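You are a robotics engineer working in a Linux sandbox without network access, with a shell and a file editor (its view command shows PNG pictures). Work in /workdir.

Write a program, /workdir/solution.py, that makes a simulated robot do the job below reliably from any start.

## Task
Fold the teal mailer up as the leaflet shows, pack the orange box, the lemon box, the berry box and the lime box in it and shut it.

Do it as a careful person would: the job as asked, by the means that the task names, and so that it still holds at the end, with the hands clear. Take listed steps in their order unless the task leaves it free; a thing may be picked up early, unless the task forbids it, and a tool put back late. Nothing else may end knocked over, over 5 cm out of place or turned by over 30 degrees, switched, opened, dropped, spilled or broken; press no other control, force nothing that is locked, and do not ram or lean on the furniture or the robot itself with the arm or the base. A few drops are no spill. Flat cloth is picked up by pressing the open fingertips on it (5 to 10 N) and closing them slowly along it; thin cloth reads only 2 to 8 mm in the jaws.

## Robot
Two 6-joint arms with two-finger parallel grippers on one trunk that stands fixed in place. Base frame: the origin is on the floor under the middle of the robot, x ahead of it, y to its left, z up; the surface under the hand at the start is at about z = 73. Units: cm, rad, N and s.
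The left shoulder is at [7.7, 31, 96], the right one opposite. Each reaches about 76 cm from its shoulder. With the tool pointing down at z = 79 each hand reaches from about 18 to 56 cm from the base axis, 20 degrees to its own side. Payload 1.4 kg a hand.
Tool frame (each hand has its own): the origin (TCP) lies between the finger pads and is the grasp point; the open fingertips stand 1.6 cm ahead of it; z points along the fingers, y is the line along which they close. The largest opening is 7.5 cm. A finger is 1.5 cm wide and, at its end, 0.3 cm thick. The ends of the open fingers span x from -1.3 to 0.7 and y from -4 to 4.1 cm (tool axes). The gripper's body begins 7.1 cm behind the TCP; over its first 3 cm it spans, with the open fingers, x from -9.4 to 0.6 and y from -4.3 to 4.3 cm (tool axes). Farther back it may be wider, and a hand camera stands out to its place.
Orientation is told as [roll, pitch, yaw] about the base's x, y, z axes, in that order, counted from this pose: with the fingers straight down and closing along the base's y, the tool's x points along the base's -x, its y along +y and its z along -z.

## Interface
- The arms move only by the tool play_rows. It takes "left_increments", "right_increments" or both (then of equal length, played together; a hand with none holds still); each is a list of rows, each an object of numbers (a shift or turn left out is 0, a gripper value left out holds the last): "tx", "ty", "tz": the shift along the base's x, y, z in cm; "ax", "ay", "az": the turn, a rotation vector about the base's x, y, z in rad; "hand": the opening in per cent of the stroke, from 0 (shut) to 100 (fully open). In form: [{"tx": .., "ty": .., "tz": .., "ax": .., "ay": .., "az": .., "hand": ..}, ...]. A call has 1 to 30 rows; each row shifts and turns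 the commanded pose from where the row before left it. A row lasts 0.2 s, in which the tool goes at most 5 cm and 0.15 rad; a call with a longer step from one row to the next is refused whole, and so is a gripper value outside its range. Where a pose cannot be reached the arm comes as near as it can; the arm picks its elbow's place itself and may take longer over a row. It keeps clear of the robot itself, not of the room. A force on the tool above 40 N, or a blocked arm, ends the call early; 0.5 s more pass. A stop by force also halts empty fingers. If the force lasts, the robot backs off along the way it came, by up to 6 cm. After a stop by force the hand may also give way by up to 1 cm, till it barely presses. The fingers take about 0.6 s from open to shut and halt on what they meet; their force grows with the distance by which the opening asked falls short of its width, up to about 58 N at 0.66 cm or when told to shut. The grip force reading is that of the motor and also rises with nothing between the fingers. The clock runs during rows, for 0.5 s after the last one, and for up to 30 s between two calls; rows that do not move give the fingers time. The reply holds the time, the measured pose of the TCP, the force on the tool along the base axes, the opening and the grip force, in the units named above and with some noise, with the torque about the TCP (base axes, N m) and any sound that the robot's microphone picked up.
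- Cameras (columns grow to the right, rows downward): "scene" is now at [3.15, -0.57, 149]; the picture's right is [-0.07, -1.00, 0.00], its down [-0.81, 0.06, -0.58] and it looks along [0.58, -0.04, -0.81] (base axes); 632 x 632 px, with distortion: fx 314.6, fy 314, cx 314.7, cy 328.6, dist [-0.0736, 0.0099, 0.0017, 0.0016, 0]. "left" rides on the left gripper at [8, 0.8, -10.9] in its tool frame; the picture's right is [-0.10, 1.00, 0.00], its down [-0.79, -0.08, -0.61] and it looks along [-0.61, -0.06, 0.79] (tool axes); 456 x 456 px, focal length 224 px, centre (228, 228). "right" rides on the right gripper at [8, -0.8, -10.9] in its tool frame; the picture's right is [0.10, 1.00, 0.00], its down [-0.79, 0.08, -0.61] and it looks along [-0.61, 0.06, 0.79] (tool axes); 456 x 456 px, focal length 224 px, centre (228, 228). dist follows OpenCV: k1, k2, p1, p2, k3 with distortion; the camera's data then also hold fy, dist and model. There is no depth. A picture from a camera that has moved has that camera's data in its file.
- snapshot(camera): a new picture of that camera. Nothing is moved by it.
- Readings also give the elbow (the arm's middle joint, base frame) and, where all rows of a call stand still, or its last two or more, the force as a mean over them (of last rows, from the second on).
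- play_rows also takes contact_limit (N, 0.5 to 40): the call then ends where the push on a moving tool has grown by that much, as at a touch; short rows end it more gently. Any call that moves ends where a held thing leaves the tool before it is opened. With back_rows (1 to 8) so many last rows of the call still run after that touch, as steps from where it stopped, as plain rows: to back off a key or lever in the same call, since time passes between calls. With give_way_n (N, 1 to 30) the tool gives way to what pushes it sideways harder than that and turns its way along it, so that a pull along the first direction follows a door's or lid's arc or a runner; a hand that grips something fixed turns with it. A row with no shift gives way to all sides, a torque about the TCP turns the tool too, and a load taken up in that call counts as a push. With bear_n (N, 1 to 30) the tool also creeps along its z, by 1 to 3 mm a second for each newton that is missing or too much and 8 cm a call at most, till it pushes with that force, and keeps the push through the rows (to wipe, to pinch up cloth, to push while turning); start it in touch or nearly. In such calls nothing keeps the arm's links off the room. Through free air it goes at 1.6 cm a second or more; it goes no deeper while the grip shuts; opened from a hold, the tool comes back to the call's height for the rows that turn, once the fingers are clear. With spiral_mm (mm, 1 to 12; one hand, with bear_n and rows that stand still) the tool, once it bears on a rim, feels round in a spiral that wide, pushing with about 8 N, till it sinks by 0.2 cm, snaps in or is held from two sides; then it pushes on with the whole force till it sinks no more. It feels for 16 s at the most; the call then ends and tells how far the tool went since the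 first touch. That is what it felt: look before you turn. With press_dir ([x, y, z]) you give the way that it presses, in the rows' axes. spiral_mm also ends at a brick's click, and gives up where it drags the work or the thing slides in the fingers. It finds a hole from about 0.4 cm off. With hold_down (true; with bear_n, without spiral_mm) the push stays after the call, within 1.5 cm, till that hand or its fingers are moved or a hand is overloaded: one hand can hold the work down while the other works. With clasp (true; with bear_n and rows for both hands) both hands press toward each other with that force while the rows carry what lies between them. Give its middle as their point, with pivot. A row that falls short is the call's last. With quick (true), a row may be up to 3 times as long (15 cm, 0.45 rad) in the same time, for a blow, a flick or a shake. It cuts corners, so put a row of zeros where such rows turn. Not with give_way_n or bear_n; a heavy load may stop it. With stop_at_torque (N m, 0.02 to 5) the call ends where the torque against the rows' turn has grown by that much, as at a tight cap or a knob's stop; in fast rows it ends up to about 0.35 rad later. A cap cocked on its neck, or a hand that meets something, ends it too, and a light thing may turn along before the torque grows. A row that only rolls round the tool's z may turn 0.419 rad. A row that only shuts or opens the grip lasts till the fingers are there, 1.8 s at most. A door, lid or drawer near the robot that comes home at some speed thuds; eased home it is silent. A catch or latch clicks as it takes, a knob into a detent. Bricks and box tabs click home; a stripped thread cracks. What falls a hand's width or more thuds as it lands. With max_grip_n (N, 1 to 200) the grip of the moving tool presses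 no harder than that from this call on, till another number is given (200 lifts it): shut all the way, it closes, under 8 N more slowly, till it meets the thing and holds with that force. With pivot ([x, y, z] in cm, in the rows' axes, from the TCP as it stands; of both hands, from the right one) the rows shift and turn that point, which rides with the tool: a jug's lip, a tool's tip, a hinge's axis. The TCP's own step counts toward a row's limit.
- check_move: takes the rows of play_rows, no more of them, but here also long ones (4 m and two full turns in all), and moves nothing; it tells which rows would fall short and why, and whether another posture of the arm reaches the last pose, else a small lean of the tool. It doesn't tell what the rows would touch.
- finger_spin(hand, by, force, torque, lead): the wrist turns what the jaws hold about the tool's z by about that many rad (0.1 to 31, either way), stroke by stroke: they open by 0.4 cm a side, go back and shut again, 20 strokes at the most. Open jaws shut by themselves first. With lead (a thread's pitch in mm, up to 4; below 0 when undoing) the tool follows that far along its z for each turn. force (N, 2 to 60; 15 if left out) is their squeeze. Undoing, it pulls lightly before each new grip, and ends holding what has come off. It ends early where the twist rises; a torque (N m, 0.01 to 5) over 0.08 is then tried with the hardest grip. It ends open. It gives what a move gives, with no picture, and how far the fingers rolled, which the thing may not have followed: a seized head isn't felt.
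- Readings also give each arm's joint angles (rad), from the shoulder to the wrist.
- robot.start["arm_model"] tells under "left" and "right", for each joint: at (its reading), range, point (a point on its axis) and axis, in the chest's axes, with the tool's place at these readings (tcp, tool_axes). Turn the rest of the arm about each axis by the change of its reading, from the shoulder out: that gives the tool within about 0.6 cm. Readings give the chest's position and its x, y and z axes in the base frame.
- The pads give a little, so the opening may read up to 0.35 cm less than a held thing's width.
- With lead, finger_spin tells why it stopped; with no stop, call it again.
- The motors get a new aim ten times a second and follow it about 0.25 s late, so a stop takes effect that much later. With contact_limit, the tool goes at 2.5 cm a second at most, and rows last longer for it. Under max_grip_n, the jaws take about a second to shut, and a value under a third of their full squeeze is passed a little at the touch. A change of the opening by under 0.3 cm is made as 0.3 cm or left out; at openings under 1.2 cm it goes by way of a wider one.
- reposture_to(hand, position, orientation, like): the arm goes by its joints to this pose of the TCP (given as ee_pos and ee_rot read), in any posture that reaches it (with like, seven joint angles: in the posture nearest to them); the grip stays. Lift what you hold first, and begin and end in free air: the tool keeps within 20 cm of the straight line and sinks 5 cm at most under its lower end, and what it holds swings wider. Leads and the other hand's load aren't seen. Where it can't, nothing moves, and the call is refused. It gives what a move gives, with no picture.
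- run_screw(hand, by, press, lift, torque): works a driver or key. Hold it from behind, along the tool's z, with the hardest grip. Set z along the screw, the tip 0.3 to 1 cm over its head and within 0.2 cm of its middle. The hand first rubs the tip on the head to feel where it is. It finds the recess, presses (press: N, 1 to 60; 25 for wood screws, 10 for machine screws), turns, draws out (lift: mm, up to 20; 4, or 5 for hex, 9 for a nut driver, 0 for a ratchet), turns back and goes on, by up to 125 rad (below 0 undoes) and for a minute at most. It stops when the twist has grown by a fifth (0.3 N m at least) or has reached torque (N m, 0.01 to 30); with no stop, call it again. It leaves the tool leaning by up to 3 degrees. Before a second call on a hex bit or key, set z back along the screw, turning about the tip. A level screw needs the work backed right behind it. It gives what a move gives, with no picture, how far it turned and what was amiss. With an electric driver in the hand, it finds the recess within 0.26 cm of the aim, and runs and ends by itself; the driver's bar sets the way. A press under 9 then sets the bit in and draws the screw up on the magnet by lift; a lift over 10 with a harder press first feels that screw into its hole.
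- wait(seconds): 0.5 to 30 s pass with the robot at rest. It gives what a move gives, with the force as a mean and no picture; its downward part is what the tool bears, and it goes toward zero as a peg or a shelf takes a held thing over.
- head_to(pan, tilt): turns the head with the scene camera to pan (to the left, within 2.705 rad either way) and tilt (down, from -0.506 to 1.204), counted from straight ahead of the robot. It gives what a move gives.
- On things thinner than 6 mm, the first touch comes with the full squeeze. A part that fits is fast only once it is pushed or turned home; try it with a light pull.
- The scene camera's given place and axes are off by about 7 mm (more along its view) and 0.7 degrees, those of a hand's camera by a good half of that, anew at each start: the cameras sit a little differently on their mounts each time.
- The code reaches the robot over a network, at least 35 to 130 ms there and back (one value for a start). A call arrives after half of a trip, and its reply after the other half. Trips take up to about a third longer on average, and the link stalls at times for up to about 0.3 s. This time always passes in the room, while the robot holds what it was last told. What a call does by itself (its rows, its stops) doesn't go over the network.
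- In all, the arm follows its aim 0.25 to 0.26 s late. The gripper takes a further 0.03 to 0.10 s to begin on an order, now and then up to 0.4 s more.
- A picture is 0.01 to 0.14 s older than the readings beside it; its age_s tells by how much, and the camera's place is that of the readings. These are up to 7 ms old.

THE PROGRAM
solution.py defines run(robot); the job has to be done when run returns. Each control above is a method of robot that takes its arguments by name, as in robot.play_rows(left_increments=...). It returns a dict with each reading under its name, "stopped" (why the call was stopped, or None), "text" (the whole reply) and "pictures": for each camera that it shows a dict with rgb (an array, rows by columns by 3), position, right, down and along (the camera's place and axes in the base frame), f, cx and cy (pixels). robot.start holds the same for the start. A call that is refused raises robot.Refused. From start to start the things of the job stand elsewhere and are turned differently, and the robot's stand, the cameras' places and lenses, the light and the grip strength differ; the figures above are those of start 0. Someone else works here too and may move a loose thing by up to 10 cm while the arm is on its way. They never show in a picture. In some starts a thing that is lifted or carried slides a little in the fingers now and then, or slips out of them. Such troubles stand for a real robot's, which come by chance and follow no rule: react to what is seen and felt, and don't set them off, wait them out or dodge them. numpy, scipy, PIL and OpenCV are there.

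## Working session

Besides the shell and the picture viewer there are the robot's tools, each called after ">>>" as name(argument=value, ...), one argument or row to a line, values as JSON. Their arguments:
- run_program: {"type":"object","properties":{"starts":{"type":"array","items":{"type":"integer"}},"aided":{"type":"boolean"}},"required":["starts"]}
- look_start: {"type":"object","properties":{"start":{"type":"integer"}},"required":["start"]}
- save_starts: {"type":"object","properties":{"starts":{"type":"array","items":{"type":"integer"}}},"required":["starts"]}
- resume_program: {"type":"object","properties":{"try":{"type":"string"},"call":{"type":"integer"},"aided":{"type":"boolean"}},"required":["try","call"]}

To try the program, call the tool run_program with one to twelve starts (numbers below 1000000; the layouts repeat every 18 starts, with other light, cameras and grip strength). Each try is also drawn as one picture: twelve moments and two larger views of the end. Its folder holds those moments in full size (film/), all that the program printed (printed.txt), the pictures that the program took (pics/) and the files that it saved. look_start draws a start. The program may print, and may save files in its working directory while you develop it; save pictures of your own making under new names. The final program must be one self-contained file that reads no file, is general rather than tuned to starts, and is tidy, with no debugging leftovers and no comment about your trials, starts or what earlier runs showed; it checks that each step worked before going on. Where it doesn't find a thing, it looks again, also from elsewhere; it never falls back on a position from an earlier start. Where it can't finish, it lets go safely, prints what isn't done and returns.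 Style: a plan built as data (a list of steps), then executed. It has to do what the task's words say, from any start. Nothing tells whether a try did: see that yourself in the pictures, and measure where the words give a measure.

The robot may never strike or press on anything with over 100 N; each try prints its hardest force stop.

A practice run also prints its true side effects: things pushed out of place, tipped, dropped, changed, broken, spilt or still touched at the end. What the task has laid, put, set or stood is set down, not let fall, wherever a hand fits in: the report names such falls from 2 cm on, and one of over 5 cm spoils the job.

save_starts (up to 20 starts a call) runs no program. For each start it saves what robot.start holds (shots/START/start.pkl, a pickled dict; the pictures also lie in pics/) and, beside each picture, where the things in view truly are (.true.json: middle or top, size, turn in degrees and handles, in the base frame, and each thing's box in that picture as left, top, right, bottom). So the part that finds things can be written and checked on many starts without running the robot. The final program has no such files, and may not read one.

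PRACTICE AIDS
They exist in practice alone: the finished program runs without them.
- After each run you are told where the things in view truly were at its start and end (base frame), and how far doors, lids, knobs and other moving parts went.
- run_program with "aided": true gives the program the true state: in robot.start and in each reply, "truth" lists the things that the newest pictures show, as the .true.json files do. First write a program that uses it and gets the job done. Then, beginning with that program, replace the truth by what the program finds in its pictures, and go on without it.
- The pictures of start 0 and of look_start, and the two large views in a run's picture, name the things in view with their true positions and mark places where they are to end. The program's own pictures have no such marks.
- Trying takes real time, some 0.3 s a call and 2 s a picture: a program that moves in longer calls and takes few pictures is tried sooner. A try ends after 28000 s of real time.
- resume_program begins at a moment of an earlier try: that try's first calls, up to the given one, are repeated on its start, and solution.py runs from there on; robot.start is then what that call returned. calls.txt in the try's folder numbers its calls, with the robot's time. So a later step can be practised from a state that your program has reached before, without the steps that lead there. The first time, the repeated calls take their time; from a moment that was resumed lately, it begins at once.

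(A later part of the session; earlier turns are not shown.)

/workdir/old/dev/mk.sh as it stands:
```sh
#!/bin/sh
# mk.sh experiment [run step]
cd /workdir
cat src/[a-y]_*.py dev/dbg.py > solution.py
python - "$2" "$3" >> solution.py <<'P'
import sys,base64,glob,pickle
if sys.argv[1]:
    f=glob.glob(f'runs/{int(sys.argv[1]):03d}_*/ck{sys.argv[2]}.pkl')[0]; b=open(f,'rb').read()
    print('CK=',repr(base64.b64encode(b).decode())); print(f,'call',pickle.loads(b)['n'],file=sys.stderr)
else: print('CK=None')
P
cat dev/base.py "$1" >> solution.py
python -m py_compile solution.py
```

```bash
cd /workdir && wc -l src/*.py && cat src/g_plan.py && cat dev/mk.sh
```

```text
   195 src/a_geom.py
   162 src/b_vision.py
   149 src/b_wstate.py
   144 src/b_xboxes.py
   347 src/c_robot.py
    53 src/d_cal.py
    85 src/d_watch.py
   484 src/e_job.py
   224 src/f_pack.py
   128 src/g_plan.py
  1971 total


# ---------------------------------------------------------------- the plan

class Job(Packer):
    def let_go(self):
        """Set down what is carried, open the jaws and take the hands away."""
        rig = self.rig
        if self.carrying and rig.arms[self.carrying].opening > 1:
            rig.lower(self.carrying)
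        for side in sorted(SIDES, key=lambda side: side == self.holder):
            if side in self.touching or rig.arms[side].pose.tip[2] < TABLE_Z + 12:
                rig.free(side)
        for side in SIDES:
            rig.aim_anew(side)
        self.touching.clear()
        self.carrying = self.holder = None


# action: a method of Job and its arguments; done: a test of the job and the number of tries made;
# expected: the crease angles that the action should leave, None if it leaves the mailer alone;
# needs: steps that must be done before each try; then: what to look at after each try, besides the mailer.
Step = namedtuple("Step", "title action done expected needs tries then", defaults=(None, (), 4, ()))


def at_least(limits, ease):
    """A test that creases stand at these angles or beyond; it asks a little less after each further try."""
    return lambda job, tried: all(job.mailer[name] >= low - ease * max(tried - 1, 0) for name, low in limits.items())


def survey(count):
    return Step("survey the table", (Job.survey,), lambda job, _: len(job.sightings) >= count)


def slide(place, slack=1.3):
    return Step("slide the mailer to its place", (Job.slide, place),
                lambda job, tried: offset(job.mailer, job.table.places[place]) < slack + tried / 10, {}, (CLEAR,), 14)


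def fold(title, action, limits, expected, needs=(), tries=4, ease=2):
    return Step(title, action, at_least(limits, ease), expected, needs, tries)


CLEAR = Step("move the boxes aside", (Job.park,), lambda job, _: not job.in_the_way(), None, (), 12, (Job.find_boxes,))
ROW = Step("close up the packed boxes", (Job.close_row,), lambda job, tried: tried > 2 or not job.stray(), {}, (), 4, (Job.look_inside,))
WALLS = Step("set the walls upright", (Job.right_walls,), lambda job, tried: job.latched or tried, {"front": 86, "back": 84})


def ears(side, slack=0):
    names = [f"{side} {wall} ear" for wall in ("front", "back")]
    stand = at_least(dict.fromkeys(names, EAR_STANDS - slack), 2)
    return Step(f"fold the {side} ears in", (Job.crease_ears, side),
                lambda job, tried: job.mailer[f"{side} outer"] > 20 or stand(job, tried),
                dict.fromkeys(names, 88) | {"front": 85, "back": 85}, (slide("upright"),))


def side_wall(side):
    inner, rim, outer = (f"{side} {part}" for part in ("inner", "rim", "outer"))
    lift = Step(f"lift the {side} side's edge", (Job.lift_edge, [side], inner, (13.5 * SIDES[side], -0.3), 90 - 90 * SIDES[side], 5.08, 32, 39),
                lambda job, _: job.mailer[inner] + job.mailer[rim] + 2 * job.mailer[outer] > 11, {inner: 8, rim: 8}, (), 8)
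    return Step(f"roll the {side} side over and latch it", (Job.latch_side, side),
                lambda job, _: side in job.latched,
                {outer: 90, rim: 90, inner: 90}, (slide("upright"), ears(side, 8), lift, WALLS), 5)


PLAN = [
    survey(1),
    slide("first"),
    survey(2),
    CLEAR,
    fold("lift the front wall's edge", (Job.lift_edge, ["right"], "front", (3, -HALF_V), -90, 5.0),
         {"front": 15}, {"front": 18}, (slide("first", 2),), 10, 0.5),
    fold("lift the right wing's edge", (Job.lift_edge, ["right", "left"], "right wing", (LID_U, 15.8), 0, 4.12),
         {"right wing": 15}, {"right wing": 18}, (slide("flat", 2),), 10, 0.5),
    fold("raise the back wall", (Job.raise_back,), {"back": 52}, {"back": 85, "lid": 0, "right wing": 18}),
    fold("crease the back wall", (Job.crease_back,), {"back": 81}, {"back": 85, "lid": 0}),
    slide("upright"),
    fold("crease the front wall", (Job.crease_front,), {"front": 82}, {"front": 85}, (slide("upright"),)),
    ears("right"),
    ears("left"),
    Step("flatten the right wing", (Job.flatten_wing,), lambda job, _: job.mailer["right wing"] < 11, {"right wing": 3, "back": 84},
         (slide("upright"),)),
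    side_wall("right"),
    side_wall("left"),
    *(Step(f"pack the {name} box", (Job.pack, name), lambda job, _, name=name: name in job.packed, {},
           (slide("upright"), ROW, CLEAR), 6, (Job.look_inside, Job.find_boxes)) for name in BOXES),
    ROW,
    *(fold(f"fold the {side} wing in", (Job.crease_wing, side), {f"{side} wing": 78}, {f"{side} wing": 87, "lid": 0},
           (slide("upright"),)) for side in SIDES),
    fold("crease the tuck flap", (Job.crease_tuck,), {"tuck": 60}, {"tuck": 72, "lid": -10}, (slide("upright"),)),
    fold("lower the lid", (Job.lower_lid,), {"lid": 28}, {"lid": 35, "left wing": 88, "right wing": 88}, (slide("upright"),)),
    fold("lead the tuck flap in", (Job.tuck_in,), {"lid": 70, "tuck": 75}, {"lid": 91, "tuck": 88}),
    fold("press the lid shut", (Job.press_lid,), {"lid": 87}, {"lid": 91, "tuck": 88}),
]


def carry_out(job, step):
    """Do a step, and what it needs, until it is seen to be done."""
    for attempt in itertools.count():
        if step.done(job, attempt):
            return
        if attempt == step.tries:
            raise Trouble(f"could not {step.title}")
        for need in step.needs:
            carry_out(job, need)
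        action, *arguments = step.action
        more = {}
        try:
            more = action(job, *arguments) or {}
        except (Trouble, job.rig.robot.Refused) as trouble:
            print(f"{step.title}: {trouble}")
            job.let_go()
        if step.expected is not None:
            job.see(step.expected | more)
        for look in step.then:
            look(job)


def run(robot):
    job = Job(robot)
    for number, step in enumerate(PLAN):
        try:
            carry_out(job, step)
        except (Trouble, robot.Refused) as trouble:
            print(f"Stopped: {trouble}. Not done: {'; '.join(step.title for step in PLAN[number:])}.")
            break
    with suppress(Trouble, robot.Refused):
        job.rest(*SIDES)
#!/bin/sh
# mk.sh CHEAT STOP [run_dir_prefix step] ; extra code in dev/extra.py if EXTRA is set
cd /workdir
cat src/[a-y]_*.py dev/rec.py dev/harness.py > solution.py
[ -n "$EXTRA" ] && cat $EXTRA >> solution.py
python3 - "$@" >> solution.py <<'P'
import sys,base64,glob,pickle,zlib
a=sys.argv; print('CHEAT=',a[1]); print('STOP=',a[2])
if len(a)>3:
    f=glob.glob(f'runs/{a[3]}/ck{a[4]}.pkl')[0]; b=open(f,'rb').read()
    print('CK=',repr(base64.b64encode(b).decode())); print(f,'call',pickle.loads(zlib.decompress(b))['n'],file=sys.stderr)
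else: print('CK=None')
P
python3 -m py_compile solution.py
```

```bash
cd /workdir && cat src/f_pack.py
```

```text
# ---------------------------------------------------------------- packing

PITCH = 37          # of a hand that sets a box into the mailer
CARRY = 2.8         # height at which a box travels over the table
HOVER = 6           # height from which a hand comes down on a box
WING_ROOM = 5.6     # a packed box farther than this from the middle is in a wing's way

# For each box in turn: its place along the mailer, the place where it comes down, its tilt, and its drop,
# which keeps the finger clear of its neighbour.
BERTHS = [(-5.05, -4.6, -13, 0), (-1.8, 0.2, 0, 1.1), (1.4, 3.1, 0, 1.1), (4.85, 5.45, 13, 0.9)]


class Grip(namedtuple("Grip", "side pitch twist")):
    """A way to take a box; jaws that are twisted against it turn it as they shut."""

    def on(self, box):
        return box_grip(Box(box.bottom, box.axes @ about(UP, self.twist)), self.pitch)


def area(mailer, us, vs):
    return mailer.place([(us[0], vs[0], 0), (us[1], vs[0], 0), (us[1], vs[1], 0), (us[0], vs[1], 0)])


class Packer(Folder):
    """Moves the boxes: out of the way while the mailer is folded, then into it."""

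    def __init__(self, robot):
        super().__init__(robot)
        self.row, self.packed, self.carrying = [], (), None

    def busy_cells(self):
        """The part of the table that the mailer and the hands working on it still need."""
        first, flat, upright = self.table.places.values()
        mailer, polygons = self.mailer, [area(upright, (-25.5, 25.5), (-5, 6)), area(upright, (-19, 19), (-11, 11))]
        if mailer["right outer"] > 45:
            return self.table.cover([area(mailer, (-15, 15), (-20, 10))], 0)
        if mailer["back"] < 45:
            polygons += [area(place, (-21, 21), (-11, 25)) for place in (first, flat)] + [area(flat, (0, 25.5), (8, 26))]
        way = [mailer]
        while mailer["back"] < 45 and offset(way[-1], first) > 0.1:
            goal = next_stop(way[-1], first)
            steps = [goal["x"] - way[-1]["x"], goal["y"] - way[-1]["y"], goal["yaw"] - way[-1]["yaw"]]
            way += [way[-1].moved(PLACE, np.multiply(steps, share)) for share in (0.25, 0.5, 0.75, 1)]
        return self.table.cover(polygons, 0) | self.table.cover([o for stop in way for o in stop.outlines().values()], 2)

    def allows(self, grip, box):
        pose = grip.on(box)
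        return self.table.has_room(pose) and self.rig.arms[grip.side].reaches([pose, pose.shifted(HOVER * UP)])

    def grips(self, box, pitches=(PITCH,), twists=(0,)):
        """The grips by which a box can be taken, best first."""
        sides = sorted(SIDES, key=lambda side: SIDES[side] * box.bottom[1])
        grips = (Grip(side, pitch, twist + half) for side, twist, pitch, half in itertools.product(sides, twists, pitches, (0, 180)))
        return (grip for grip in grips if self.allows(grip, box))

    def in_the_way(self):
        busy = self.busy_cells()
        return [name for name, box in self.boxes.items() if name not in self.packed and (
            (self.table.cover([footprint(box, (-0.6, -0.6))], 0) & busy).any()
            or len(self.latched) == 2 and not any(self.grips(box)))]

    def parking_for(self, name):
        """A grip on a box and the pose that sets it on a free spot from which it can be packed later, or None."""
        box, middle = self.boxes[name], self.table.places["upright"]["y"]
        others = [footprint(other, (1, 2.5)) for key, other in self.boxes.items() if key != name and key not in self.packed]
        free = self.table.top & ~self.busy_cells() & ~self.table.cover(others, 0)
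        spots = [Box(np.array([x, middle + sign * u, TABLE_Z]), about(UP, 180))
                 for x in np.arange(38, 60, 1.0) for u in np.arange(22, 37, 1.0) for sign in (-1, 1)]
        spots = [spot for spot in spots if free[self.table.cover([footprint(spot, (0.7, 0.7))], 0)].all()]
        spots.sort(key=lambda spot: spot.bottom[0] + abs(spot.bottom[1]) - 40 * (spot.bottom[1] * box.bottom[1] > 0))
        grips = list(itertools.islice(self.grips(box, (PITCH, 24, 12, 44, 0, -22), (0, 15, -15, 30, -30)), 6))
        for spot in spots[:150]:
            for grip, half in itertools.product(grips, (0, 180)):
                if self.allows(grip._replace(twist=half), spot) and any(self.grips(spot)):
                    return grip, grip._replace(twist=half).on(spot)
        return None

    def find_boxes(self):
        """Find the boxes on the table; for those that do not show, look with the hands' cameras too."""
        self.rest(*SIDES)
        self.boxes = find_boxes(self.rig.look("scene"))
        for (x, y), side in itertools.product(((34, 26), (44, 12), (30, 38)), SIDES):
            if all(name in self.boxes or name in self.packed for name in BOXES):
                return
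            self.rig.move(side, Pose([x, -y * SIDES[side], 98], tool_axes(180, 15), pace=None))
            self.boxes = find_boxes(self.rig.look("scene")) | find_boxes(self.rig.look(side)) | self.boxes
            self.rest(side)

    def look_close(self, name, side, pose):
        """Find a box with a hand's camera, from above a pose at the box."""
        self.rig.move(side, self.lookout(side), pose.shifted(HOVER * UP, opening=STROKE, pace=None))
        view = self.rig.look(side)
        box, score = fit_lying(view, colour_maps(view), name, self.boxes[name], 1.6)
        if score < BOX_SHOWS:
            raise Trouble(f"the {name} box is not where it was")
        return box

    def draw_near(self, name):
        """Draw a box that no hand can grip toward the robot with a fingertip."""
        top = self.boxes[name].bottom + BOX[2] * UP
        side = "left" if top[1] > 0 else "right"
        way = np.outer(np.linspace(0, 9, 4), unit([42, -29 * SIDES[side], top[2]] - top))
        axes = self.rig.arms[side].easy_axes(top + way)
        top = self.look_close(name, side, Pose(top, axes)).bottom + BOX[2] * UP
        self.stroke({side: (top + way, axes)}, 5)

    def take(self, name, grip):
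        """Look at a box from close by, grip it and lift it."""
        rig, side = self.rig, grip.side
        pose = grip.on(self.look_close(name, side, grip.on(self.boxes[name])))
        rig.move(side, pose.shifted(2.5 * UP, opening=5.6 + abs(wrap(grip.twist, 180)) / 17))
        rig.settle(side)
        rig.move(side, pose.shifted(0, pace=1.0))
        rig.settle(side)
        rig.move(side, *[pose.shifted(0, opening=0)] * 8, max_grip_n=15)
        self.carrying = side
        self.check_hold()
        rig.move(side, pose.shifted(CARRY * UP), holding=True)

    def check_hold(self):
        if abs(self.rig.arms[self.carrying].opening - BOX[1] + 0.1) > 0.4:
            self.carrying = None
            raise Trouble("the box is not in the jaws")

    def release(self, side, pose, opening, *way):
        self.rig.move(side, *[pose.shifted(0, opening=opening)] * 3, *way)
        self.carrying = None

    def park(self):
        """Move one of the boxes that are in the way."""
        names = self.in_the_way()
        for name in names:
            found = self.parking_for(name)
            if found:
                return self.move_box(name, *found)
        return self.draw_near(names[0])

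    def move_box(self, name, grip, put):
        rig, side = self.rig, grip.side
        self.take(name, grip)
        rig.move(side, *level_way(rig.arms[side], put.shifted(CARRY * UP)), holding=True)
        rig.settle(side)
        rig.move(side, put.shifted(0, -UP, pace=0.6), holding=True)
        self.release(side, put, 5, put.shifted(HOVER * UP))

    def hold_on(self, name, side, box):
        """How a box that should be in this place sits in the jaws: its bottom and axes in the tool's frame."""
        view, hand = self.rig.look(OTHER[side]), self.rig.arms[side].pose
        seen, score = fit_box(view, colour_maps(view), name, lambda x: Box(
            box.bottom + box.axes @ [x[0], 0, x[1]], box.axes @ about([0, 1, 0], x[2])), [1.5, 1, 15])
        box = seen if score > 0.18 else box
        return (box.bottom - hand.tip) @ hand.axes, hand.axes.T @ box.axes

    def pack(self, name):
        """Take a box, bring it down into the mailer beside the row of packed ones, and close the row up with it."""
        if name not in self.boxes:
            raise Trouble(f"the {name} box does not show")
        rig, mailer, grip = self.rig, self.mailer, next(self.grips(self.boxes[name]))
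        side, (u, entry, tilt, drop) = grip.side, BERTHS[len(self.row)]
        arm, sign, edge = rig.arms[side], SIDES[side], np.sign(tilt) * BOX[1] / 2
        held = Grip(side, PITCH, 0).on(Box(np.zeros(3), np.eye(3)))
        offset, attitude = -held.tip @ held.axes, held.axes.T

        def over(u, v, height, pace=2.0):
            axes = mailer.axes @ about([0, 1, 0], -tilt) @ about(UP, -90)
            bottom, hand = mailer.place([u - edge, v + 0.2, CARD + height]) + edge * axes[:, 1], axes @ attitude.T
            return Pose(bottom - hand @ offset, hand, pace=pace)

        self.take(name, grip)
        self.look_out(OTHER[side])
        rig.move(side, *level_way(arm, over(19 * sign, -1.5, CARRY)), over(14 * sign, -1.5, 6.4), over(entry, -1, 6.4, 3), holding=True)
        self.check_hold()
        mailer = refit_place(rig.look(side), mailer)
        offset, attitude = self.hold_on(name, side, Box(arm.pose.tip + arm.pose.axes @ offset, arm.pose.axes @ attitude))
        rig.move(side, over(entry, 0, 5.5), over(entry, 0, 2.4), holding=True)
        rig.settle(side)
        rig.move(side, over(entry, 0, 1.1, 0.5), over(u, 0, 1.1, 0.4), holding=True)
        rig.settle(side)
        rig.move(side, over(u, 0, drop, 0.4), holding=True)
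        self.release(side, over(u, 0, drop), 3.7, over(u - tilt / 28, 0, drop + 2.5, 1), over(u - tilt / 28, -2, drop + 7))

    def look_inside(self):
        """See how the boxes lie in the mailer; they have been packed in their order."""
        self.row = boxes_in(self.scene, self.mailer)[:len(BOXES)]
        self.packed = BOXES[:len(self.row)]

    def stray(self):
        """The packed box that leaves too little room for a wing or the next box, and where it belongs; or None."""
        if self.row and self.row[0] < -WING_ROOM:
            return self.row[0], BERTHS[0][0] + 0.2
        if self.row and self.row[-1] > (WING_ROOM if len(self.row) == len(BOXES) else BERTHS[len(self.row)][1] - BOX[1] - 0.4):
            return self.row[-1], BERTHS[len(self.row) - 1][0]
        return None

    def close_row(self):
        """Draw a packed box to its place with a fingertip on its top."""
        first, last = self.stray()
        side = "left" if first < 0 else "right"
        stance, top = Stance(self.mailer, side, -90, PITCH), CARD + BOX[2]
        first, last = first * SIDES[side], (last + 0.3 * np.sign(last - first)) * SIDES[side]
        with self.gripping(OTHER[side]):
            self.approach({side: [stance.at([first, 0.2, 5], opening=0).backed(6), stance.at([first, 0.2, top + 1])]})
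            self.rig.move(side, stance.at([first, 0.2, top], -4 * UP, pace=0.4))
            self.rig.follow(side, [stance.at([u, 0.2, top], -4 * UP, pace=0.4) for u in np.linspace(first, last, 4)[1:]])
            self.withdraw(side)


def offset(mailer, place):
    """How far a mailer is from a place, counting three degrees as a centimetre."""
    return max(abs(mailer["x"] - place["x"]), abs(mailer["y"] - place["y"]), abs(wrap(mailer["yaw"] - place["yaw"])) / 3)


def level_way(arm, last):
    """Poses on to one at about the same height, turning the way round that the arm's joints allow."""
    first, start, end = arm.goal, arm.wanted, arm.reach(last)
    poses = [arm.pose_at(start + share * (end - start)) for share in np.linspace(0, 1, 7)[1:]]
    for pose, share in zip(poses, np.linspace(0, 1, 7)[1:]):
        heading = [np.degrees(np.arctan2(p.axes[1, 1], p.axes[0, 1])) for p in (first, pose, last)]
        ends = [Pose(p.tip, about(UP, heading[1] - yaw) @ p.axes) for p, yaw in ((first, heading[0]), (last, heading[2]))]
        level = ends[0].toward(ends[1], share)
        pose.tip, pose.axes, pose.pace = level.tip, level.axes, 3.0
    return poses
```

```bash
cd /workdir && cat src/e_job.py
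```

```text
# ---------------------------------------------------------------- poses at the mailer

OTHER = {"left": "right", "right": "left"}
EAR_STANDS = 74                         # least angle of an ear that a side can be rolled over
FOLLOW = 0.8                            # share of the fingers' way that a blank dragged by them goes
GAP = 7.8                               # between the open fingertips

# Where a hand holds the card down: spot (u, v), stance, opening, force.
ON_FLOOR_FRONT = ((6, -2), (0, 38, 5, 90), 0, 15)
ON_FLOOR_BACK = ((6, 1.5), (0, 35, 12, 90), 0, 15)
ON_FLOOR_INSIDE = ((3.3, 0), (-90, 34, 16, 180), 0, 14)
ON_SIDE_FLAP = ((17.3, 0), (0, 38, 0, 90), STROKE, 22)

# Ways of a fingertip along a panel's outer face: crease angle, u, v, clearance, stance.
UNDER_LID = [(0, 8.6, 14.5, 0, -90, 0, 55, 180), (8, 7.8, 14.5, 0.3, -90, 0, 57, 180), (20, 6.5, 14.5, 0.9, -90, 0, 60, 180),
             (50, 5.5, 14, 1.0, -90, -5, 60, 180), (78, 5.3, 13.5, 0.4, -90, -8, 57, 180), (95, 5.3, 13, 0.3, -90, -5, 53, 180)]
BEHIND_BACK = [(62, 5, 11, 1.2, -90, -14, 60, 180), (90, 5, 11, 0.4, -90, -5, 55, 180),
               (105, 5, 11, 0.3, -90, -3, 51, 180), (125, 5, 11, 0.2, -90, 0, 45, 180), (151, 5, 11, 0.1, -90, 10, 35, 180)]
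BEHIND_FRONT = [(15, 5, -8.8, 1.05, 0, 40, 31, 90), (35, 5, -8.6, 0.65, 0, 40, 35, 90), (55, 5, -8.5, 0.15, 0, 38, 36, 90),
                (95, 5, -8.4, 0.1, 0, 35, 25, 90), (130, 5, -8.4, 0.1, 0, 35, 18, 90), (159, 5, -8.6, 0.1, 0, 35, 15, 90)]
BEHIND_EAR = {
    "back": [(-22, 11.6, 5.8, 0.5, 187, -31, 8, -90), (0, 11.6, 5.8, 0.4, 187, -31, 8, -90),
             (25, 11.6, 6.15, 0.4, 187, -31, -8, -90), (60, 11.4, 6.4, 0.3, 187, -29, -27, -90),
             (90, 11.3, 6.35, 0.3, 187, -27, -31, -90), (138, 11.3, 6.3, 0.4, 187, -24, -31, -90)],
    "front": [(-22, 11.6, -5.8, 0.5, 187, -24, 22, 90), (0, 11.6, -5.8, 0.4, 187, -24, 22, 90),
              (25, 11.5, -6.15, 0.4, 187, -24, 18, 90), (60, 11.2, -6.3, 0.3, 187, -24, 10, 90),
              (90, 10.9, -6.1, 0.3, 187, -24, 5, 90), (143, 10.9, -6.0, 0.4, 187, -24, 0, 90)]}
BEHIND_WALL = {"front": [(angle, 6, -8.6, 0.3, 0, 35, 20, 90) for angle in (55, 94)],
               "back": [(angle, 5.5, 8.9, 0.3, -90, -5, 55, 180) for angle in (55, 94)]}

# Rolling a side over: outer wall's angle, inner wall's angle to it, way along the inner wall, clearance,
# pitch, lean, and room between the second finger and the outer wall (jaws shut where it is below 0).
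ROLL = [(3, 22, 1.9, 0.5, 0, 50, -9), (20, 32, 2.1, 0.35, 0, 50, -9), (50, 42, 2.6, 0.25, 8, 54, -9),
        (78, 55, 3.0, 0.15, 22, 52, -9), (81, 58, 3.05, 0.14, 24, 49, 0.6), (93, 72, 3.3, 0.1, 34, 36, 0.6),
        (92, 95, 3.3, 0.1, 38, 18, 0.1), (90, 125, 3.5, 0.1, 38, 3, 0), (90, 150, 3.9, 0.05, 38, 0, 0)]
ROUND_OUTER = [(0, 12, -1, 0.6, -90, 10, 55, 180), (45, 12, -1, 0.2, -90, 22, 50, 180), (70, 12.2, -1, 0.1, -90, 30, 40, 180),
               (90, 12.3, -1, 0.1, -90, 36, 28, 180)]

# Leading the tuck flap in: lid's angle, flap's angle, way along the flap, lean, force.
TUCK_IN = [(53, 72, 3, 5, 0.8), (53, 83, 3, 10, 1.3), (53, 95, 3.1, 17, 1.6), (53, 110, 3.2, 25, 1.7), (53, 126, 3.3, 32, 1.7),
           (58, 126, 3.3, 32, 1.7), (63, 124, 3.2, 32, 1.6), (68, 120, 2.9, 32, 1.5), (73, 114, 2.5, 32, 1.3)]


def stays(angle):
    """The angle that a crease springs back to from this one."""
    return 0.6 * (angle - 15)


def outside(mailer, side, panel, u, v, clear):
    """A point off a panel's outer face and the direction into that face, as the hand on that side sees them."""
    rot, shift = mailer.frames()[panel]
    mirror = np.array([SIDES[side], 1, 1])
    point = mailer.local(rot @ (np.array([u, v, -clear]) * mirror) + shift)
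    return point * mirror, rot[:, 2] @ mailer.axes * mirror


def arc(mailer, side, panel, keys, first, last, stiffness=0.0, gap=0):
    """Poses of a fingertip that follows a panel from one crease angle to another.

    It leans on the panel as hard as a crease of that stiffness (N cm per degree) pushes back.
    """
    keys, poses, (_, crease, axis, _) = np.array(keys, float), [], PANELS[panel]
    for angle in np.linspace(first, last, 2 + int(abs(last - first) / 5)):
        u, v, clear, *stance = (np.interp(angle, keys[:, 0], column) for column in keys.T[1:])
        point, inward = outside(mailer.but({panel: angle}), side, panel, u, v, clear)
        point[2] = max(point[2], 0.3)
        lever = np.linalg.norm(np.cross([SIDES[side] * u, v, 0] - crease, axis))
        push = stiffness * max(angle - max(mailer[panel], stays(angle)), 0) / lever
        poses.append(Stance(mailer, side, *stance).at(point, push * inward, abs(gap), 0.8, -gap / 2))
    return poses


def roll_pose(mailer, side, outer, fold, along, clear, pitch, lean, room):
    """One finger on the inner side wall; the other one, once the jaws are open, outside the outer wall."""
    folded = mailer.but({f"{side} outer": outer, f"{side} rim": fold / 2, f"{side} inner": fold / 2})
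    point, inward = outside(folded, side, f"{side} inner", 13.76 + along, -1.0, clear)
    point[2] = max(point[2], 0.3)
    gap = 0 if room < 0 else (SIDE_U + 0.1 + room - point[0]) / np.cos(np.radians(lean))
    return Stance(mailer, side, -90, pitch, lean, 180).at(point, inward * min(0.9, 0.3 + outer / 120), gap, 0.7, -gap / 2)


def half_rolled(mailer, side):
    return mailer[f"{side} rim"] + mailer[f"{side} inner"] > 65 and not stands(mailer, side)


def flap_grip(mailer, side, panel, opening=0, pitch=45):
    """The jaws on both faces of a wing, or of the tuck flap."""
    upright = mailer.but({"back": 90, "lid": 0, panel: 0})
    u, height, pitch = (4.8, 16.66, 41) if panel == "tuck" else (LID_U + 2.1, 10.6, pitch)
    pose = Stance(upright, side, 0, pitch).at([u, HALF_V, height])
    (rot0, shift0), (rot, shift) = upright.frames()[panel], mailer.frames()[panel]
    return Pose(rot @ rot0.T @ (pose.tip - shift0) + shift, rot @ rot0.T @ pose.axes, opening=opening)


def straddle(mailer, side, panel, spot, stance, clear=0.1, least=0.0, force=0.0):
    """One finger at a spot on the outer face of a wing or the tuck flap, the other one on the lid."""
    stance = Stance(mailer, side, *stance)
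    if panel != "tuck":
        stance.corner = -stance.corner
    point, inward = outside(mailer, side, panel, *spot, clear)
    rot, shift = mailer.frames()["lid"]
    gap = ((shift - stance.origin - stance.frame @ point) @ rot[:, 2] - 0.1) / (stance.across @ rot[:, 2])
    gap = max(gap, least)
    return stance.at(point, force * inward, gap, 0.7, -gap / 2)


def over_wing(mailer, side, wing, lid, clear=0.15, least=0.0, force=0.0):
    folded, stance = mailer.but({f"{side} wing": wing, "lid": lid}), (20, 42, min(1.25 * lid, 52), 90)
    return straddle(folded, side, f"{side} wing", (LID_U + 2.7, 17.2 - lid / 60), stance, clear, least, force)


def over_tuck(mailer, lid, tuck, along, lean, force, clear=0.1):
    folded = mailer.but({"lid": lid, "tuck": tuck})
    return straddle(folded, "right", "tuck", (1.5, 19.47 + along), (0, 45, lean, 90), clear, 4.3 * (lid < 53), force)


def on_lid(mailer, lid, u, force=0.0):
    point, inward = outside(mailer.but({"lid": lid}), "left", "lid", u, 17.4, 0.15)
    return Stance(mailer, "left", 0, 51).at(point, force * inward, 0, 0.6)


def on_side_wall(mailer, side, opening=0):
    return Stance(mailer, side, -90, 43).at([EAR_U, -1.8, 3.4], opening=opening)


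def on_front_wall(mailer, side, opening=0):
    point, _ = outside(mailer, side, "front", 5, -8.4, 0)
    return Stance(mailer, side, 0, 45, 90 - mailer["front"], 90).at(point, opening=opening)


def box_grip(box, pitch):
    """The jaws across a box, the camera toward its x."""
    hand = box.axes @ tool_axes(0, pitch)
    return Pose(box.bottom + box.axes @ [0.4, 0, 0.8] - 0.55 * np.clip(pitch / 10, -1, 1) * hand[:, 0], hand)


# ---------------------------------------------------------------- folding

class Folder(Watcher):
    """Slides the mailer about and folds its creases."""

    def approach(self, paths, **options):
        """Swing hands to the first poses of their paths, go on to the last, and see that the mailer is still there."""
        held = bool(self.touching)
        self.rig.move_both({side: [path[0].swung()] for side, path in paths.items()}, **options)
        self.touching |= set(paths)
        self.rig.move_both({side: path[1:] for side, path in paths.items()})
        self.rig.settle(*paths)
        if not held:
            self.confirm()

    def withdraw(self, *sides, opening=None):
        """Ease off, back the hands out along their fingers and take them to their lookouts."""
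        goals = {side: self.rig.arms[side].goal for side in sides}
        self.rig.move_both({side: [goal.shifted(0, opening=opening)] * (3 if opening else 1)
                            + [goal.shifted(0.4 * UP), goal.shifted(0.4 * UP).backed(3), goal.shifted(2.5 * UP).backed(8)]
                            for side, goal in goals.items()})
        self.touching -= set(sides)
        self.look_out(*sides)

    @contextmanager
    def holding(self, side, spot, stance, opening, force):
        """Keep the card down with one hand."""
        stance, spot = Stance(self.mailer, side, *stance), np.r_[spot, 0.15]
        self.approach({side: [stance.at(spot + 3 * UP, opening=opening).backed(8), stance.at(spot + UP)]})
        self.rig.move(side, stance.at(spot, -2 * UP, pace=0.4), stance.at(spot, -force * UP))
        self.holder = side
        yield
        self.withdraw(side)

    def pinch(self, side, grip, force):
        """Shut the jaws on both faces of a wall or a flap."""
        self.approach({side: [grip.backed(6), grip]})
        self.rig.move(side, *[grip.shifted(0, opening=0)] * 6, max_grip_n=force)

    @contextmanager
    def gripping(self, side):
        """Hold the mailer by a latched side wall."""
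        self.pinch(side, on_side_wall(self.mailer, side, 3.2), 15)
        self.holder = side
        yield
        self.withdraw(side, opening=3)

    def stroke(self, ways, force=8):
        """Press shut fingertips on something flat and draw it along; ways holds points and axes for each hand."""
        ways = {side: [Pose(point - (0.55 * axes[:, 0] if axes[2, 0] < -0.1 else 0), axes, opening=0) for point in points]
                for side, (points, axes) in ways.items()}
        self.approach({side: [way[0].shifted(7 * UP, opening=0), way[0].shifted(UP)] for side, way in ways.items()})
        self.rig.move_together({side: (
            [way[0].shifted(0, -2 * UP, pace=0.4), way[0].shifted(0, -force * UP)],
            [b.shifted(0, force * (0.44 * unit(b.tip - a.tip) - UP), pace=1.0) for a, b in zip(way, way[1:])],
            [way[-1].shifted(0, -force * UP), way[-1], way[-1].shifted(7 * UP)]) for side, way in ways.items()})
        self.touching.clear()

    def tow(self, place):
        """Take the mailer by its front wall and draw it to a place."""
        mailer, arms = self.mailer, self.rig.arms
        goal = mailer.but({key: place[key] for key in PLACE})
        side = max(SIDES, key=lambda side: (arms[side].reaches([on_front_wall(mailer, side)]), not half_rolled(mailer, side),
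                                            SIDES[side] * wrap(mailer["yaw"] - goal["yaw"])))
        self.pinch(side, on_front_wall(mailer, side, 3.2), 20)
        self.rig.move(side, on_front_wall(goal, side).shifted(0, pace=0.7))
        self.rig.settle(side)
        self.withdraw(side, opening=3)
        return goal

    def nudge(self, place):
        """Slide the blank one stroke toward a place; it follows the fingers only in part."""
        mailer, goal, ways = self.mailer, next_stop(self.mailer, place), {}
        centre = mailer.place(CENTRE)
        swing, shift = wrap(goal["yaw"] - mailer["yaw"]), goal.place(CENTRE) - centre
        if mailer["back"] > 10:
            spots = {side: np.array([16.8 * sign, 0, 0.15]) for side, sign in SIDES.items()}
        elif np.linalg.norm(shift) > 4:
            side = "left" if (centre + shift / 2)[1] > 0 else "right"
            near = mailer.local([34, -6 * SIDES[side], TABLE_Z] - shift) - CENTRE
            spots = {side: CENTRE + near * [1, 1, 0] * min(1, 5 / np.linalg.norm(near))}
        else:
            across = about(UP, -90 - mailer["yaw"] - swing / FOLLOW / 2)[:, 0]
            spots = {side: CENTRE + min(11, on_card(sign * across) - 1.5) * sign * across for side, sign in SIDES.items()}
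        for side, spot in spots.items():
            way = [centre + t * shift + about(UP, t * swing) @ (mailer.place(spot) - centre) for t in np.linspace(0, 1 / FOLLOW, 7)]
            ways[side] = way, self.rig.arms[side].easy_axes(way) if mailer["back"] < 10 else Stance(mailer, side, 0, 38).axes
        self.stroke(ways)
        return goal

    def slide(self, name):
        """Take the mailer nearer to one of its working places; gives where it should have come to."""
        goal = (self.tow if self.mailer["front"] > 65 else self.nudge)(self.table.places[name])
        return {key: goal[key] for key in PLACE}

    def lift_edge(self, sides, panel, crease, way, length, least=8, target=45):
        """Raise a flat panel's edge: one finger stands on the card, the other one carries the edge round it.

        crease is the point (u, v) of the crease to work at, way the direction (degrees) from there to the edge.
        """
        rig, first = self.rig, np.clip(self.mailer[panel], 0, 15)
        out, gap, press = about(UP, way)[:, 0], GAP - 0.8, 14
        behind = gap - length * np.cos(np.radians(first))
        anchor, rate = np.r_[crease, 0.1] - behind * out, length / (length + behind)

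        def pose(roll, gap, force, share=0.0, opening=None, lift=0.0, pace=2.0):
            """The hand rolled about the standing finger; the other one takes a share of the force."""
            along = np.cos(np.radians(roll - 1.2)) * out + np.sin(np.radians(roll - 1.2)) * UP
            dip = max(pitch, np.interp(roll, (5, 25), (0, 28)))
            stance = Stance(self.mailer, "right", 0 if way % 180 else -90, dip, roll - 1.2, way)
            return stance.at(anchor + lift * UP + share * gap * along, -force * UP, opening, pace, out.sum() * gap * (share - 0.5))

        for pitch, side in itertools.product(range(least, 40, 4), sides):
            arm = rig.arms[side]
            if arm.reaches((pose(roll, GAP, 0, lift=lift) for roll in (0, 10, 20, 30) for lift in (0, 6)), 0.25):
                break
        self.rest(OTHER[side])
        self.approach({side: [pose(0, GAP, 0, opening=STROKE, lift=6), pose(0, GAP, 0, lift=0.7)]}, max_grip_n=9)
        rig.move(side, pose(0, GAP, 2, 0.5, pace=0.3), pose(0, GAP, press / 2, 0.3), pose(0, GAP, press, 0.3))
        rig.move(side, *[pose(0, gap, press, 0.3, gap - 2.8)] * 7)
        for angles in np.array_split(np.arange(first + 3, target + 1, 3.0), 3):
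            path = []
            for angle in angles:
                roll = rate * (angle - first)
                gap = behind * np.cos(np.radians(roll)) + length * np.cos(np.radians(angle - roll))
                path.append(pose(roll, gap, min(press + roll, 21), 0, gap - 2.8))
            rig.move(side, *path, holding=True)
            if arm.opening < gap - 2.2:
                break
        else:
            rig.wait(4)
        roll = min(roll, rate * max(stays(target) - first, 0))
        rig.move(side, pose(roll, gap, press), pose(roll, GAP, 6, 0, STROKE), pose(roll, GAP, 3), pose(roll, GAP, 0, lift=0.5),
                 pose(roll, GAP, 0, lift=4), pose(0, GAP, 0, lift=6))
        self.touching.clear()

    def sweep(self, side, panel, keys, stiffness, dwell, entry, mailer=None, gap=0):
        """Push a panel past its place, let the crease set, and ease it back; entry lists offsets to come in by."""
        mailer, frame = mailer or self.mailer, Stance(self.mailer, side).frame
        top = keys[-1][0]
        way = arc(mailer, side, panel, keys, max(keys[0][0], mailer[panel] - 20), top, stiffness, gap)
        self.approach({side: [way[0].shifted(frame @ offset, opening=gap) for offset in entry]})
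        self.rig.move(side, *way)
        self.rig.wait(dwell)
        same_spot = [(key[0], *keys[-1][1:3], *key[3:]) for key in keys]
        way = arc(mailer, side, panel, same_spot, top, max(keys[0][0], stays(top) - 8), 0, gap)
        self.rig.move(side, *way, *(way[-1].shifted(frame @ offset) for offset in entry[::-1]))

    def raise_back(self):
        """Slip a finger in under the raised wing and bring up the back wall by the lid."""
        rig, mailer, stance = self.rig, self.mailer, Stance(self.mailer, "right", -90, 0, 55, 180)
        with self.holding("left", *ON_FLOOR_FRONT):
            self.approach({"right": [stance.at([14.5, 14.5, 6], opening=0), stance.at([13.5, 14.5, 1])]})
            rig.move("right", stance.at([13.5, 14.5, 0.25], -UP, pace=0.4), stance.at([11, 14.5, 0.25], -UP, pace=0.6),
                     *arc(mailer, "right", "back", UNDER_LID, 0, 95, 0.15))
            rig.wait(2)
            rig.move("right", *arc(mailer, "right", "back", UNDER_LID, 95, 40))
        with self.holding("left", *ON_SIDE_FLAP):
            rig.move("right", *arc(mailer, "right", "back", UNDER_LID[:-1] + BEHIND_BACK[2:], 40, 151, 0.15))
            rig.wait(10)
            way = arc(mailer, "right", "back", BEHIND_BACK, 151, 73)
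            rig.move("right", *way, way[-1].shifted(mailer.axes @ [9, 0, 2]))
            self.look_out("right")

    def crease_back(self):
        with self.holding("left", *ON_SIDE_FLAP):
            self.sweep("right", "back", BEHIND_BACK, 0.15, 10, [(8.8, -0.3, 0.3), (4, 0.2, 0.2)])
            self.look_out("right")

    def crease_front(self):
        with self.holding("left", *ON_FLOOR_BACK):
            self.sweep("right", "front", BEHIND_FRONT, 0.15, 10, [(0, -1.4, 6), (0, -1.7, 0.1)], gap=4)
            self.look_out("right")

    def crease_ears(self, side):
        with self.holding(OTHER[side], *ON_FLOOR_INSIDE):
            for wall, keys in BEHIND_EAR.items():
                ear = f"{side} {wall} ear"
                if self.mailer[ear] < EAR_STANDS:
                    self.sweep(side, ear, keys, 0.045, 7, [(5.5, 0, 6.5), (2.5, 0, 1.5)], self.mailer.but({wall: 84}))
            self.look_out(side)

    def right_walls(self):
        """Push the front and back wall upright again where they lean outward."""
        with self.holding("left", *ON_SIDE_FLAP):
            for wall, entry in (("back", [(9.5, 0, 3), (4, 0, 1)]), ("front", [(3, -2, 5), (0, 0, 1)])):
                self.sweep("right", wall, BEHIND_WALL[wall], 0.15, 3, entry)
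                self.look_out("right")

    def take_flap(self, side, panel, **options):
        self.pinch(side, flap_grip(self.mailer, side, panel, 4, **options), 8)

    def flatten_wing(self):
        """Bend the raised wing back level with the lid, out of the side wall's way."""
        grips = [flap_grip(self.mailer.but({"right wing": angle, "back": back}), "right", "right wing", pitch=40)
                 for angle, back in ((0, 85), (-20, 88), (0, 86))]
        with self.holding("left", *ON_SIDE_FLAP):
            self.take_flap("right", "right wing", pitch=40)
            self.rig.move("right", *grips[:2])
            self.rig.wait(4)
            self.rig.move("right", grips[2])
            self.withdraw("right", opening=3)

    def roll_side(self, side):
        """Roll a side wall up and over the ears, till the jaws stand astride it."""
        rig, mailer = self.rig, self.mailer
        low, keys = Stance(mailer, side, -90, 0, 50, 180), ROLL
        if half_rolled(mailer, side):
            way, keys = arc(mailer, side, f"{side} outer", ROUND_OUTER, mailer[f"{side} outer"] - 15, 90, 0.1, -7), ROLL[6:]
            self.approach({side: [way[0].shifted(6 * UP + 2 * low.frame[:, 0], opening=7), way[0]]}, max_grip_n=10)
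            rig.move(side, *way, roll_pose(mailer, side, *keys[0]))
        else:
            self.approach({side: [low.at([21.5, -1, 6], opening=0), low.at([20.5, -1, 1])]}, max_grip_n=10)
            rig.move(side, low.at([20, -1, 0.3], -0.5 * UP, pace=0.4), low.at([17, -1, 0.3], -0.5 * UP, pace=0.6))
        for first, last in zip(keys, keys[1:]):
            between = [last] if first[-1] < 0 <= last[-1] else np.linspace(first, last, 6)[1:]
            rig.move(side, *(roll_pose(mailer, side, *key) for key in between))

    def latch_side(self, side):
        """Roll a side over, squeeze it flat at its foot and rub it down till its tabs click into the floor."""
        rig, mailer, clicks = self.rig, self.mailer, self.rig.clicks
        stance, rubbed = Stance(mailer, side, -90, 38), side in self.rubbed

        def astride(height, down=0, opening=None, pace=0.3, inward=0.0):
            return stance.at([EAR_U - inward, 0.3, height], -down * UP, opening, pace)

        with self.holding(OTHER[side], *ON_FLOOR_INSIDE):
            if stands(mailer, side):
                self.rubbed.add(side)
                self.approach({side: [astride(5, opening=3.5).backed(6), astride(3, pace=2, inward=0.3)]})
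            else:
                self.roll_side(side)
            rig.move(side, astride(0.2, 0, 2.6, 0.4, 0.75), astride(0.2, 3, None, 0.4, 0.75))
            height = np.clip(mailer.local(rig.arms[side].pose.tip)[2], -0.3, 0.6) + 0.65
            for grip in (7, 5.5, 8.5, 4.5):
                rig.move(side, astride(height, inward=0.75))
                rig.settle(side)
                rig.move(side, *[astride(height, -1, 0)] * 8, max_grip_n=26)
                rig.move(side, *[astride(height, 0, 0)] * 6, max_grip_n=grip)
                with suppress(Trouble):
                    rig.move(side, *[astride(height, 21)] * 5)
                rig.move(side, astride(height - 0.5), *[astride(height - 0.5, opening=2.4, inward=0.6)] * 2)
                if rig.clicks > clicks:
                    break
            if rig.clicks > clicks or rubbed:
                self.clicked.add(side)
            rig.move(side, astride(3, pace=1), astride(3).backed(7))
        self.touching.clear()

    def crease_wing(self, side):
        """Fold a wing in, first by its faces, then squeezed toward the lid."""
        rig, mailer, wing = self.rig, self.mailer, f"{side} wing"
        angle, lid, aside = mailer[wing], mailer["lid"], mailer.axes[:, 0] * 5 * SIDES[side] + UP
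        with self.gripping(OTHER[side]):
            if angle < 45:
                self.take_flap(side, wing)
                rig.move(side, *(flap_grip(mailer.but({wing: angle}), side, wing) for angle in np.linspace(angle, 100, 8)[1:]))
                rig.wait(3)
                rig.move(side, *(flap_grip(mailer.but({wing: angle}), side, wing) for angle in (80, 60)))
                self.withdraw(side, opening=3)
                angle = 55
            first, last = (over_wing(mailer, side, angle, lid, 0.9, 4.6) for angle in (angle - 5, 80))
            self.approach({side: [first.shifted(aside, opening=first.opening), first]}, max_grip_n=6)
            rig.move(side, *(over_wing(mailer, side, angle, lid, 0.1, 4.6 * (angle < 108), 1.5) for angle in np.linspace(angle, 148, 14)))
            rig.wait(7)
            rig.move(side, *(over_wing(mailer, side, angle, lid, 0.1, 4.6 * (angle < 108)) for angle in (130, 110, 95)), last, last.shifted(aside))
            self.look_out(side)

    def crease_tuck(self):
        rig, mailer = self.rig, self.mailer

        def grips(first, last):
            return [flap_grip(mailer.but({"lid": lid, "tuck": tuck}), "right", "tuck") for lid, tuck in np.linspace(first, last, 10)]

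        with self.gripping("left"):
            self.take_flap("right", "tuck")
            rig.move("right", *grips((mailer["lid"], mailer["tuck"]), (-58, 130)))
            rig.wait(8)
            rig.move("right", *grips((-58, 130), (2, 70)))
            self.withdraw("right", opening=3)

    def lower_lid(self):
        """Keep both wings in and bring the lid down till they are between the side walls."""
        rig, mailer, lid = self.rig, self.mailer, self.mailer["lid"]
        aside = {side: mailer.axes[:, 0] * 5 * sign + UP for side, sign in SIDES.items()}
        first = {side: over_wing(mailer, side, 76, lid, 0.6, 4.4) for side in SIDES}
        self.approach({side: [pose.shifted(aside[side], opening=pose.opening), pose] for side, pose in first.items()})
        rig.move_both({side: [over_wing(mailer, side, 94, lid, 0.1, 4.4, 0.5),
                              *(over_wing(mailer, side, 94, angle, 0.1, 0, 0.5) for angle in np.linspace(lid, 58, 10)[1:])]
                       for side in SIDES})
        rig.wait(3)
        last = {side: over_wing(mailer, side, 84, 36, 0.6, 4) for side in SIDES}
        rig.move_both({side: [over_wing(mailer, side, 88, 48, 0.3, 3.5), pose, pose.shifted(aside[side])] for side, pose in last.items()})
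        self.touching.clear()

    def tuck_in(self):
        """With one hand behind the mailer, bend the tuck flap back and lead it down behind the front wall."""
        rig, mailer = self.rig, self.mailer
        lid, stop = mailer["lid"], Stance(mailer, "left", -90, 0, 60, 180)
        behind = [stop.at([10, 7.5, 7], opening=0), stop.at([4, 7, 2.4]), stop.at([-2, 6.8, 2])]
        self.approach({"left": behind})
        rig.move("left", stop.at([-2, 5.7, 2], pace=0.5))
        first = over_tuck(mailer, lid, 68, 3, 5, 0, 0.6)
        self.approach({"right": [first.shifted(mailer.axes @ [5, 0, 6], opening=first.opening), first.shifted(3 * UP), first]})
        rig.move("right", *(over_tuck(mailer, angle, 70, 3, 5, 0.5) for angle in np.linspace(lid, 52, 5)))
        rig.follow("right", [over_tuck(mailer, *key) for key in TUCK_IN])
        taking = on_lid(mailer, 66, 4.5)
        rig.move("left", behind[-1], stop.at([0, 7.2, 6]), taking.shifted(4 * UP), taking, on_lid(mailer, 74, 4.5, 1.5))
        pose = over_tuck(mailer, 72, 103, 2.2, 32, 0)
        rig.move("right", pose.shifted(0, opening=pose.opening + 0.5))
        self.withdraw("right")
        self.press_on(74, 4.5)

    def press_on(self, lid, u):
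        """Go on pressing the lid till it is shut."""
        mailer = self.mailer
        self.rig.move("left", *(on_lid(mailer, max(angle, lid), u, force) for angle, force in ((76, 1.5), (83, 2), (90, 4), (90, 6))))
        self.rig.wait(5)
        self.rig.move("left", on_lid(mailer, 90, u), on_lid(mailer, 90, u).shifted(7 * UP))
        self.touching.clear()

    def press_lid(self):
        mailer = self.mailer
        first = on_lid(mailer, mailer["lid"] - 8, 0)
        self.approach({"left": [first.shifted(6 * UP, opening=0), first]})
        self.press_on(mailer["lid"], 0)


def on_card(direction):
    """How far the flat blank reaches from its middle in a direction."""
    outlines = [outline[:, :2].astype(np.float32) for *_, outline in PANELS.values()]
    for reach in np.arange(5, 14, 0.5):
        point = tuple((CENTRE + reach * direction)[:2])
        if max(cv2.pointPolygonTest(outline, point, True) for outline in outlines) < -0.4:
            break
    return reach


def next_stop(mailer, final):
    """Where one stroke is to take the blank: toward its place first, then round."""
    swing, shift = np.clip(wrap(final["yaw"] - mailer["yaw"]), -35, 35), final.place(CENTRE) - mailer.place(CENTRE)
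    if np.linalg.norm(shift) > 4 and mailer["back"] < 10:
        swing, shift = 0, shift * min(1, 10 / np.linalg.norm(shift))
    turned = mailer.but({"yaw": mailer["yaw"] + swing})
    x, y, _ = turned.origin + mailer.place(CENTRE) + shift - turned.place(CENTRE)
    return turned.but({"x": x, "y": y})
```

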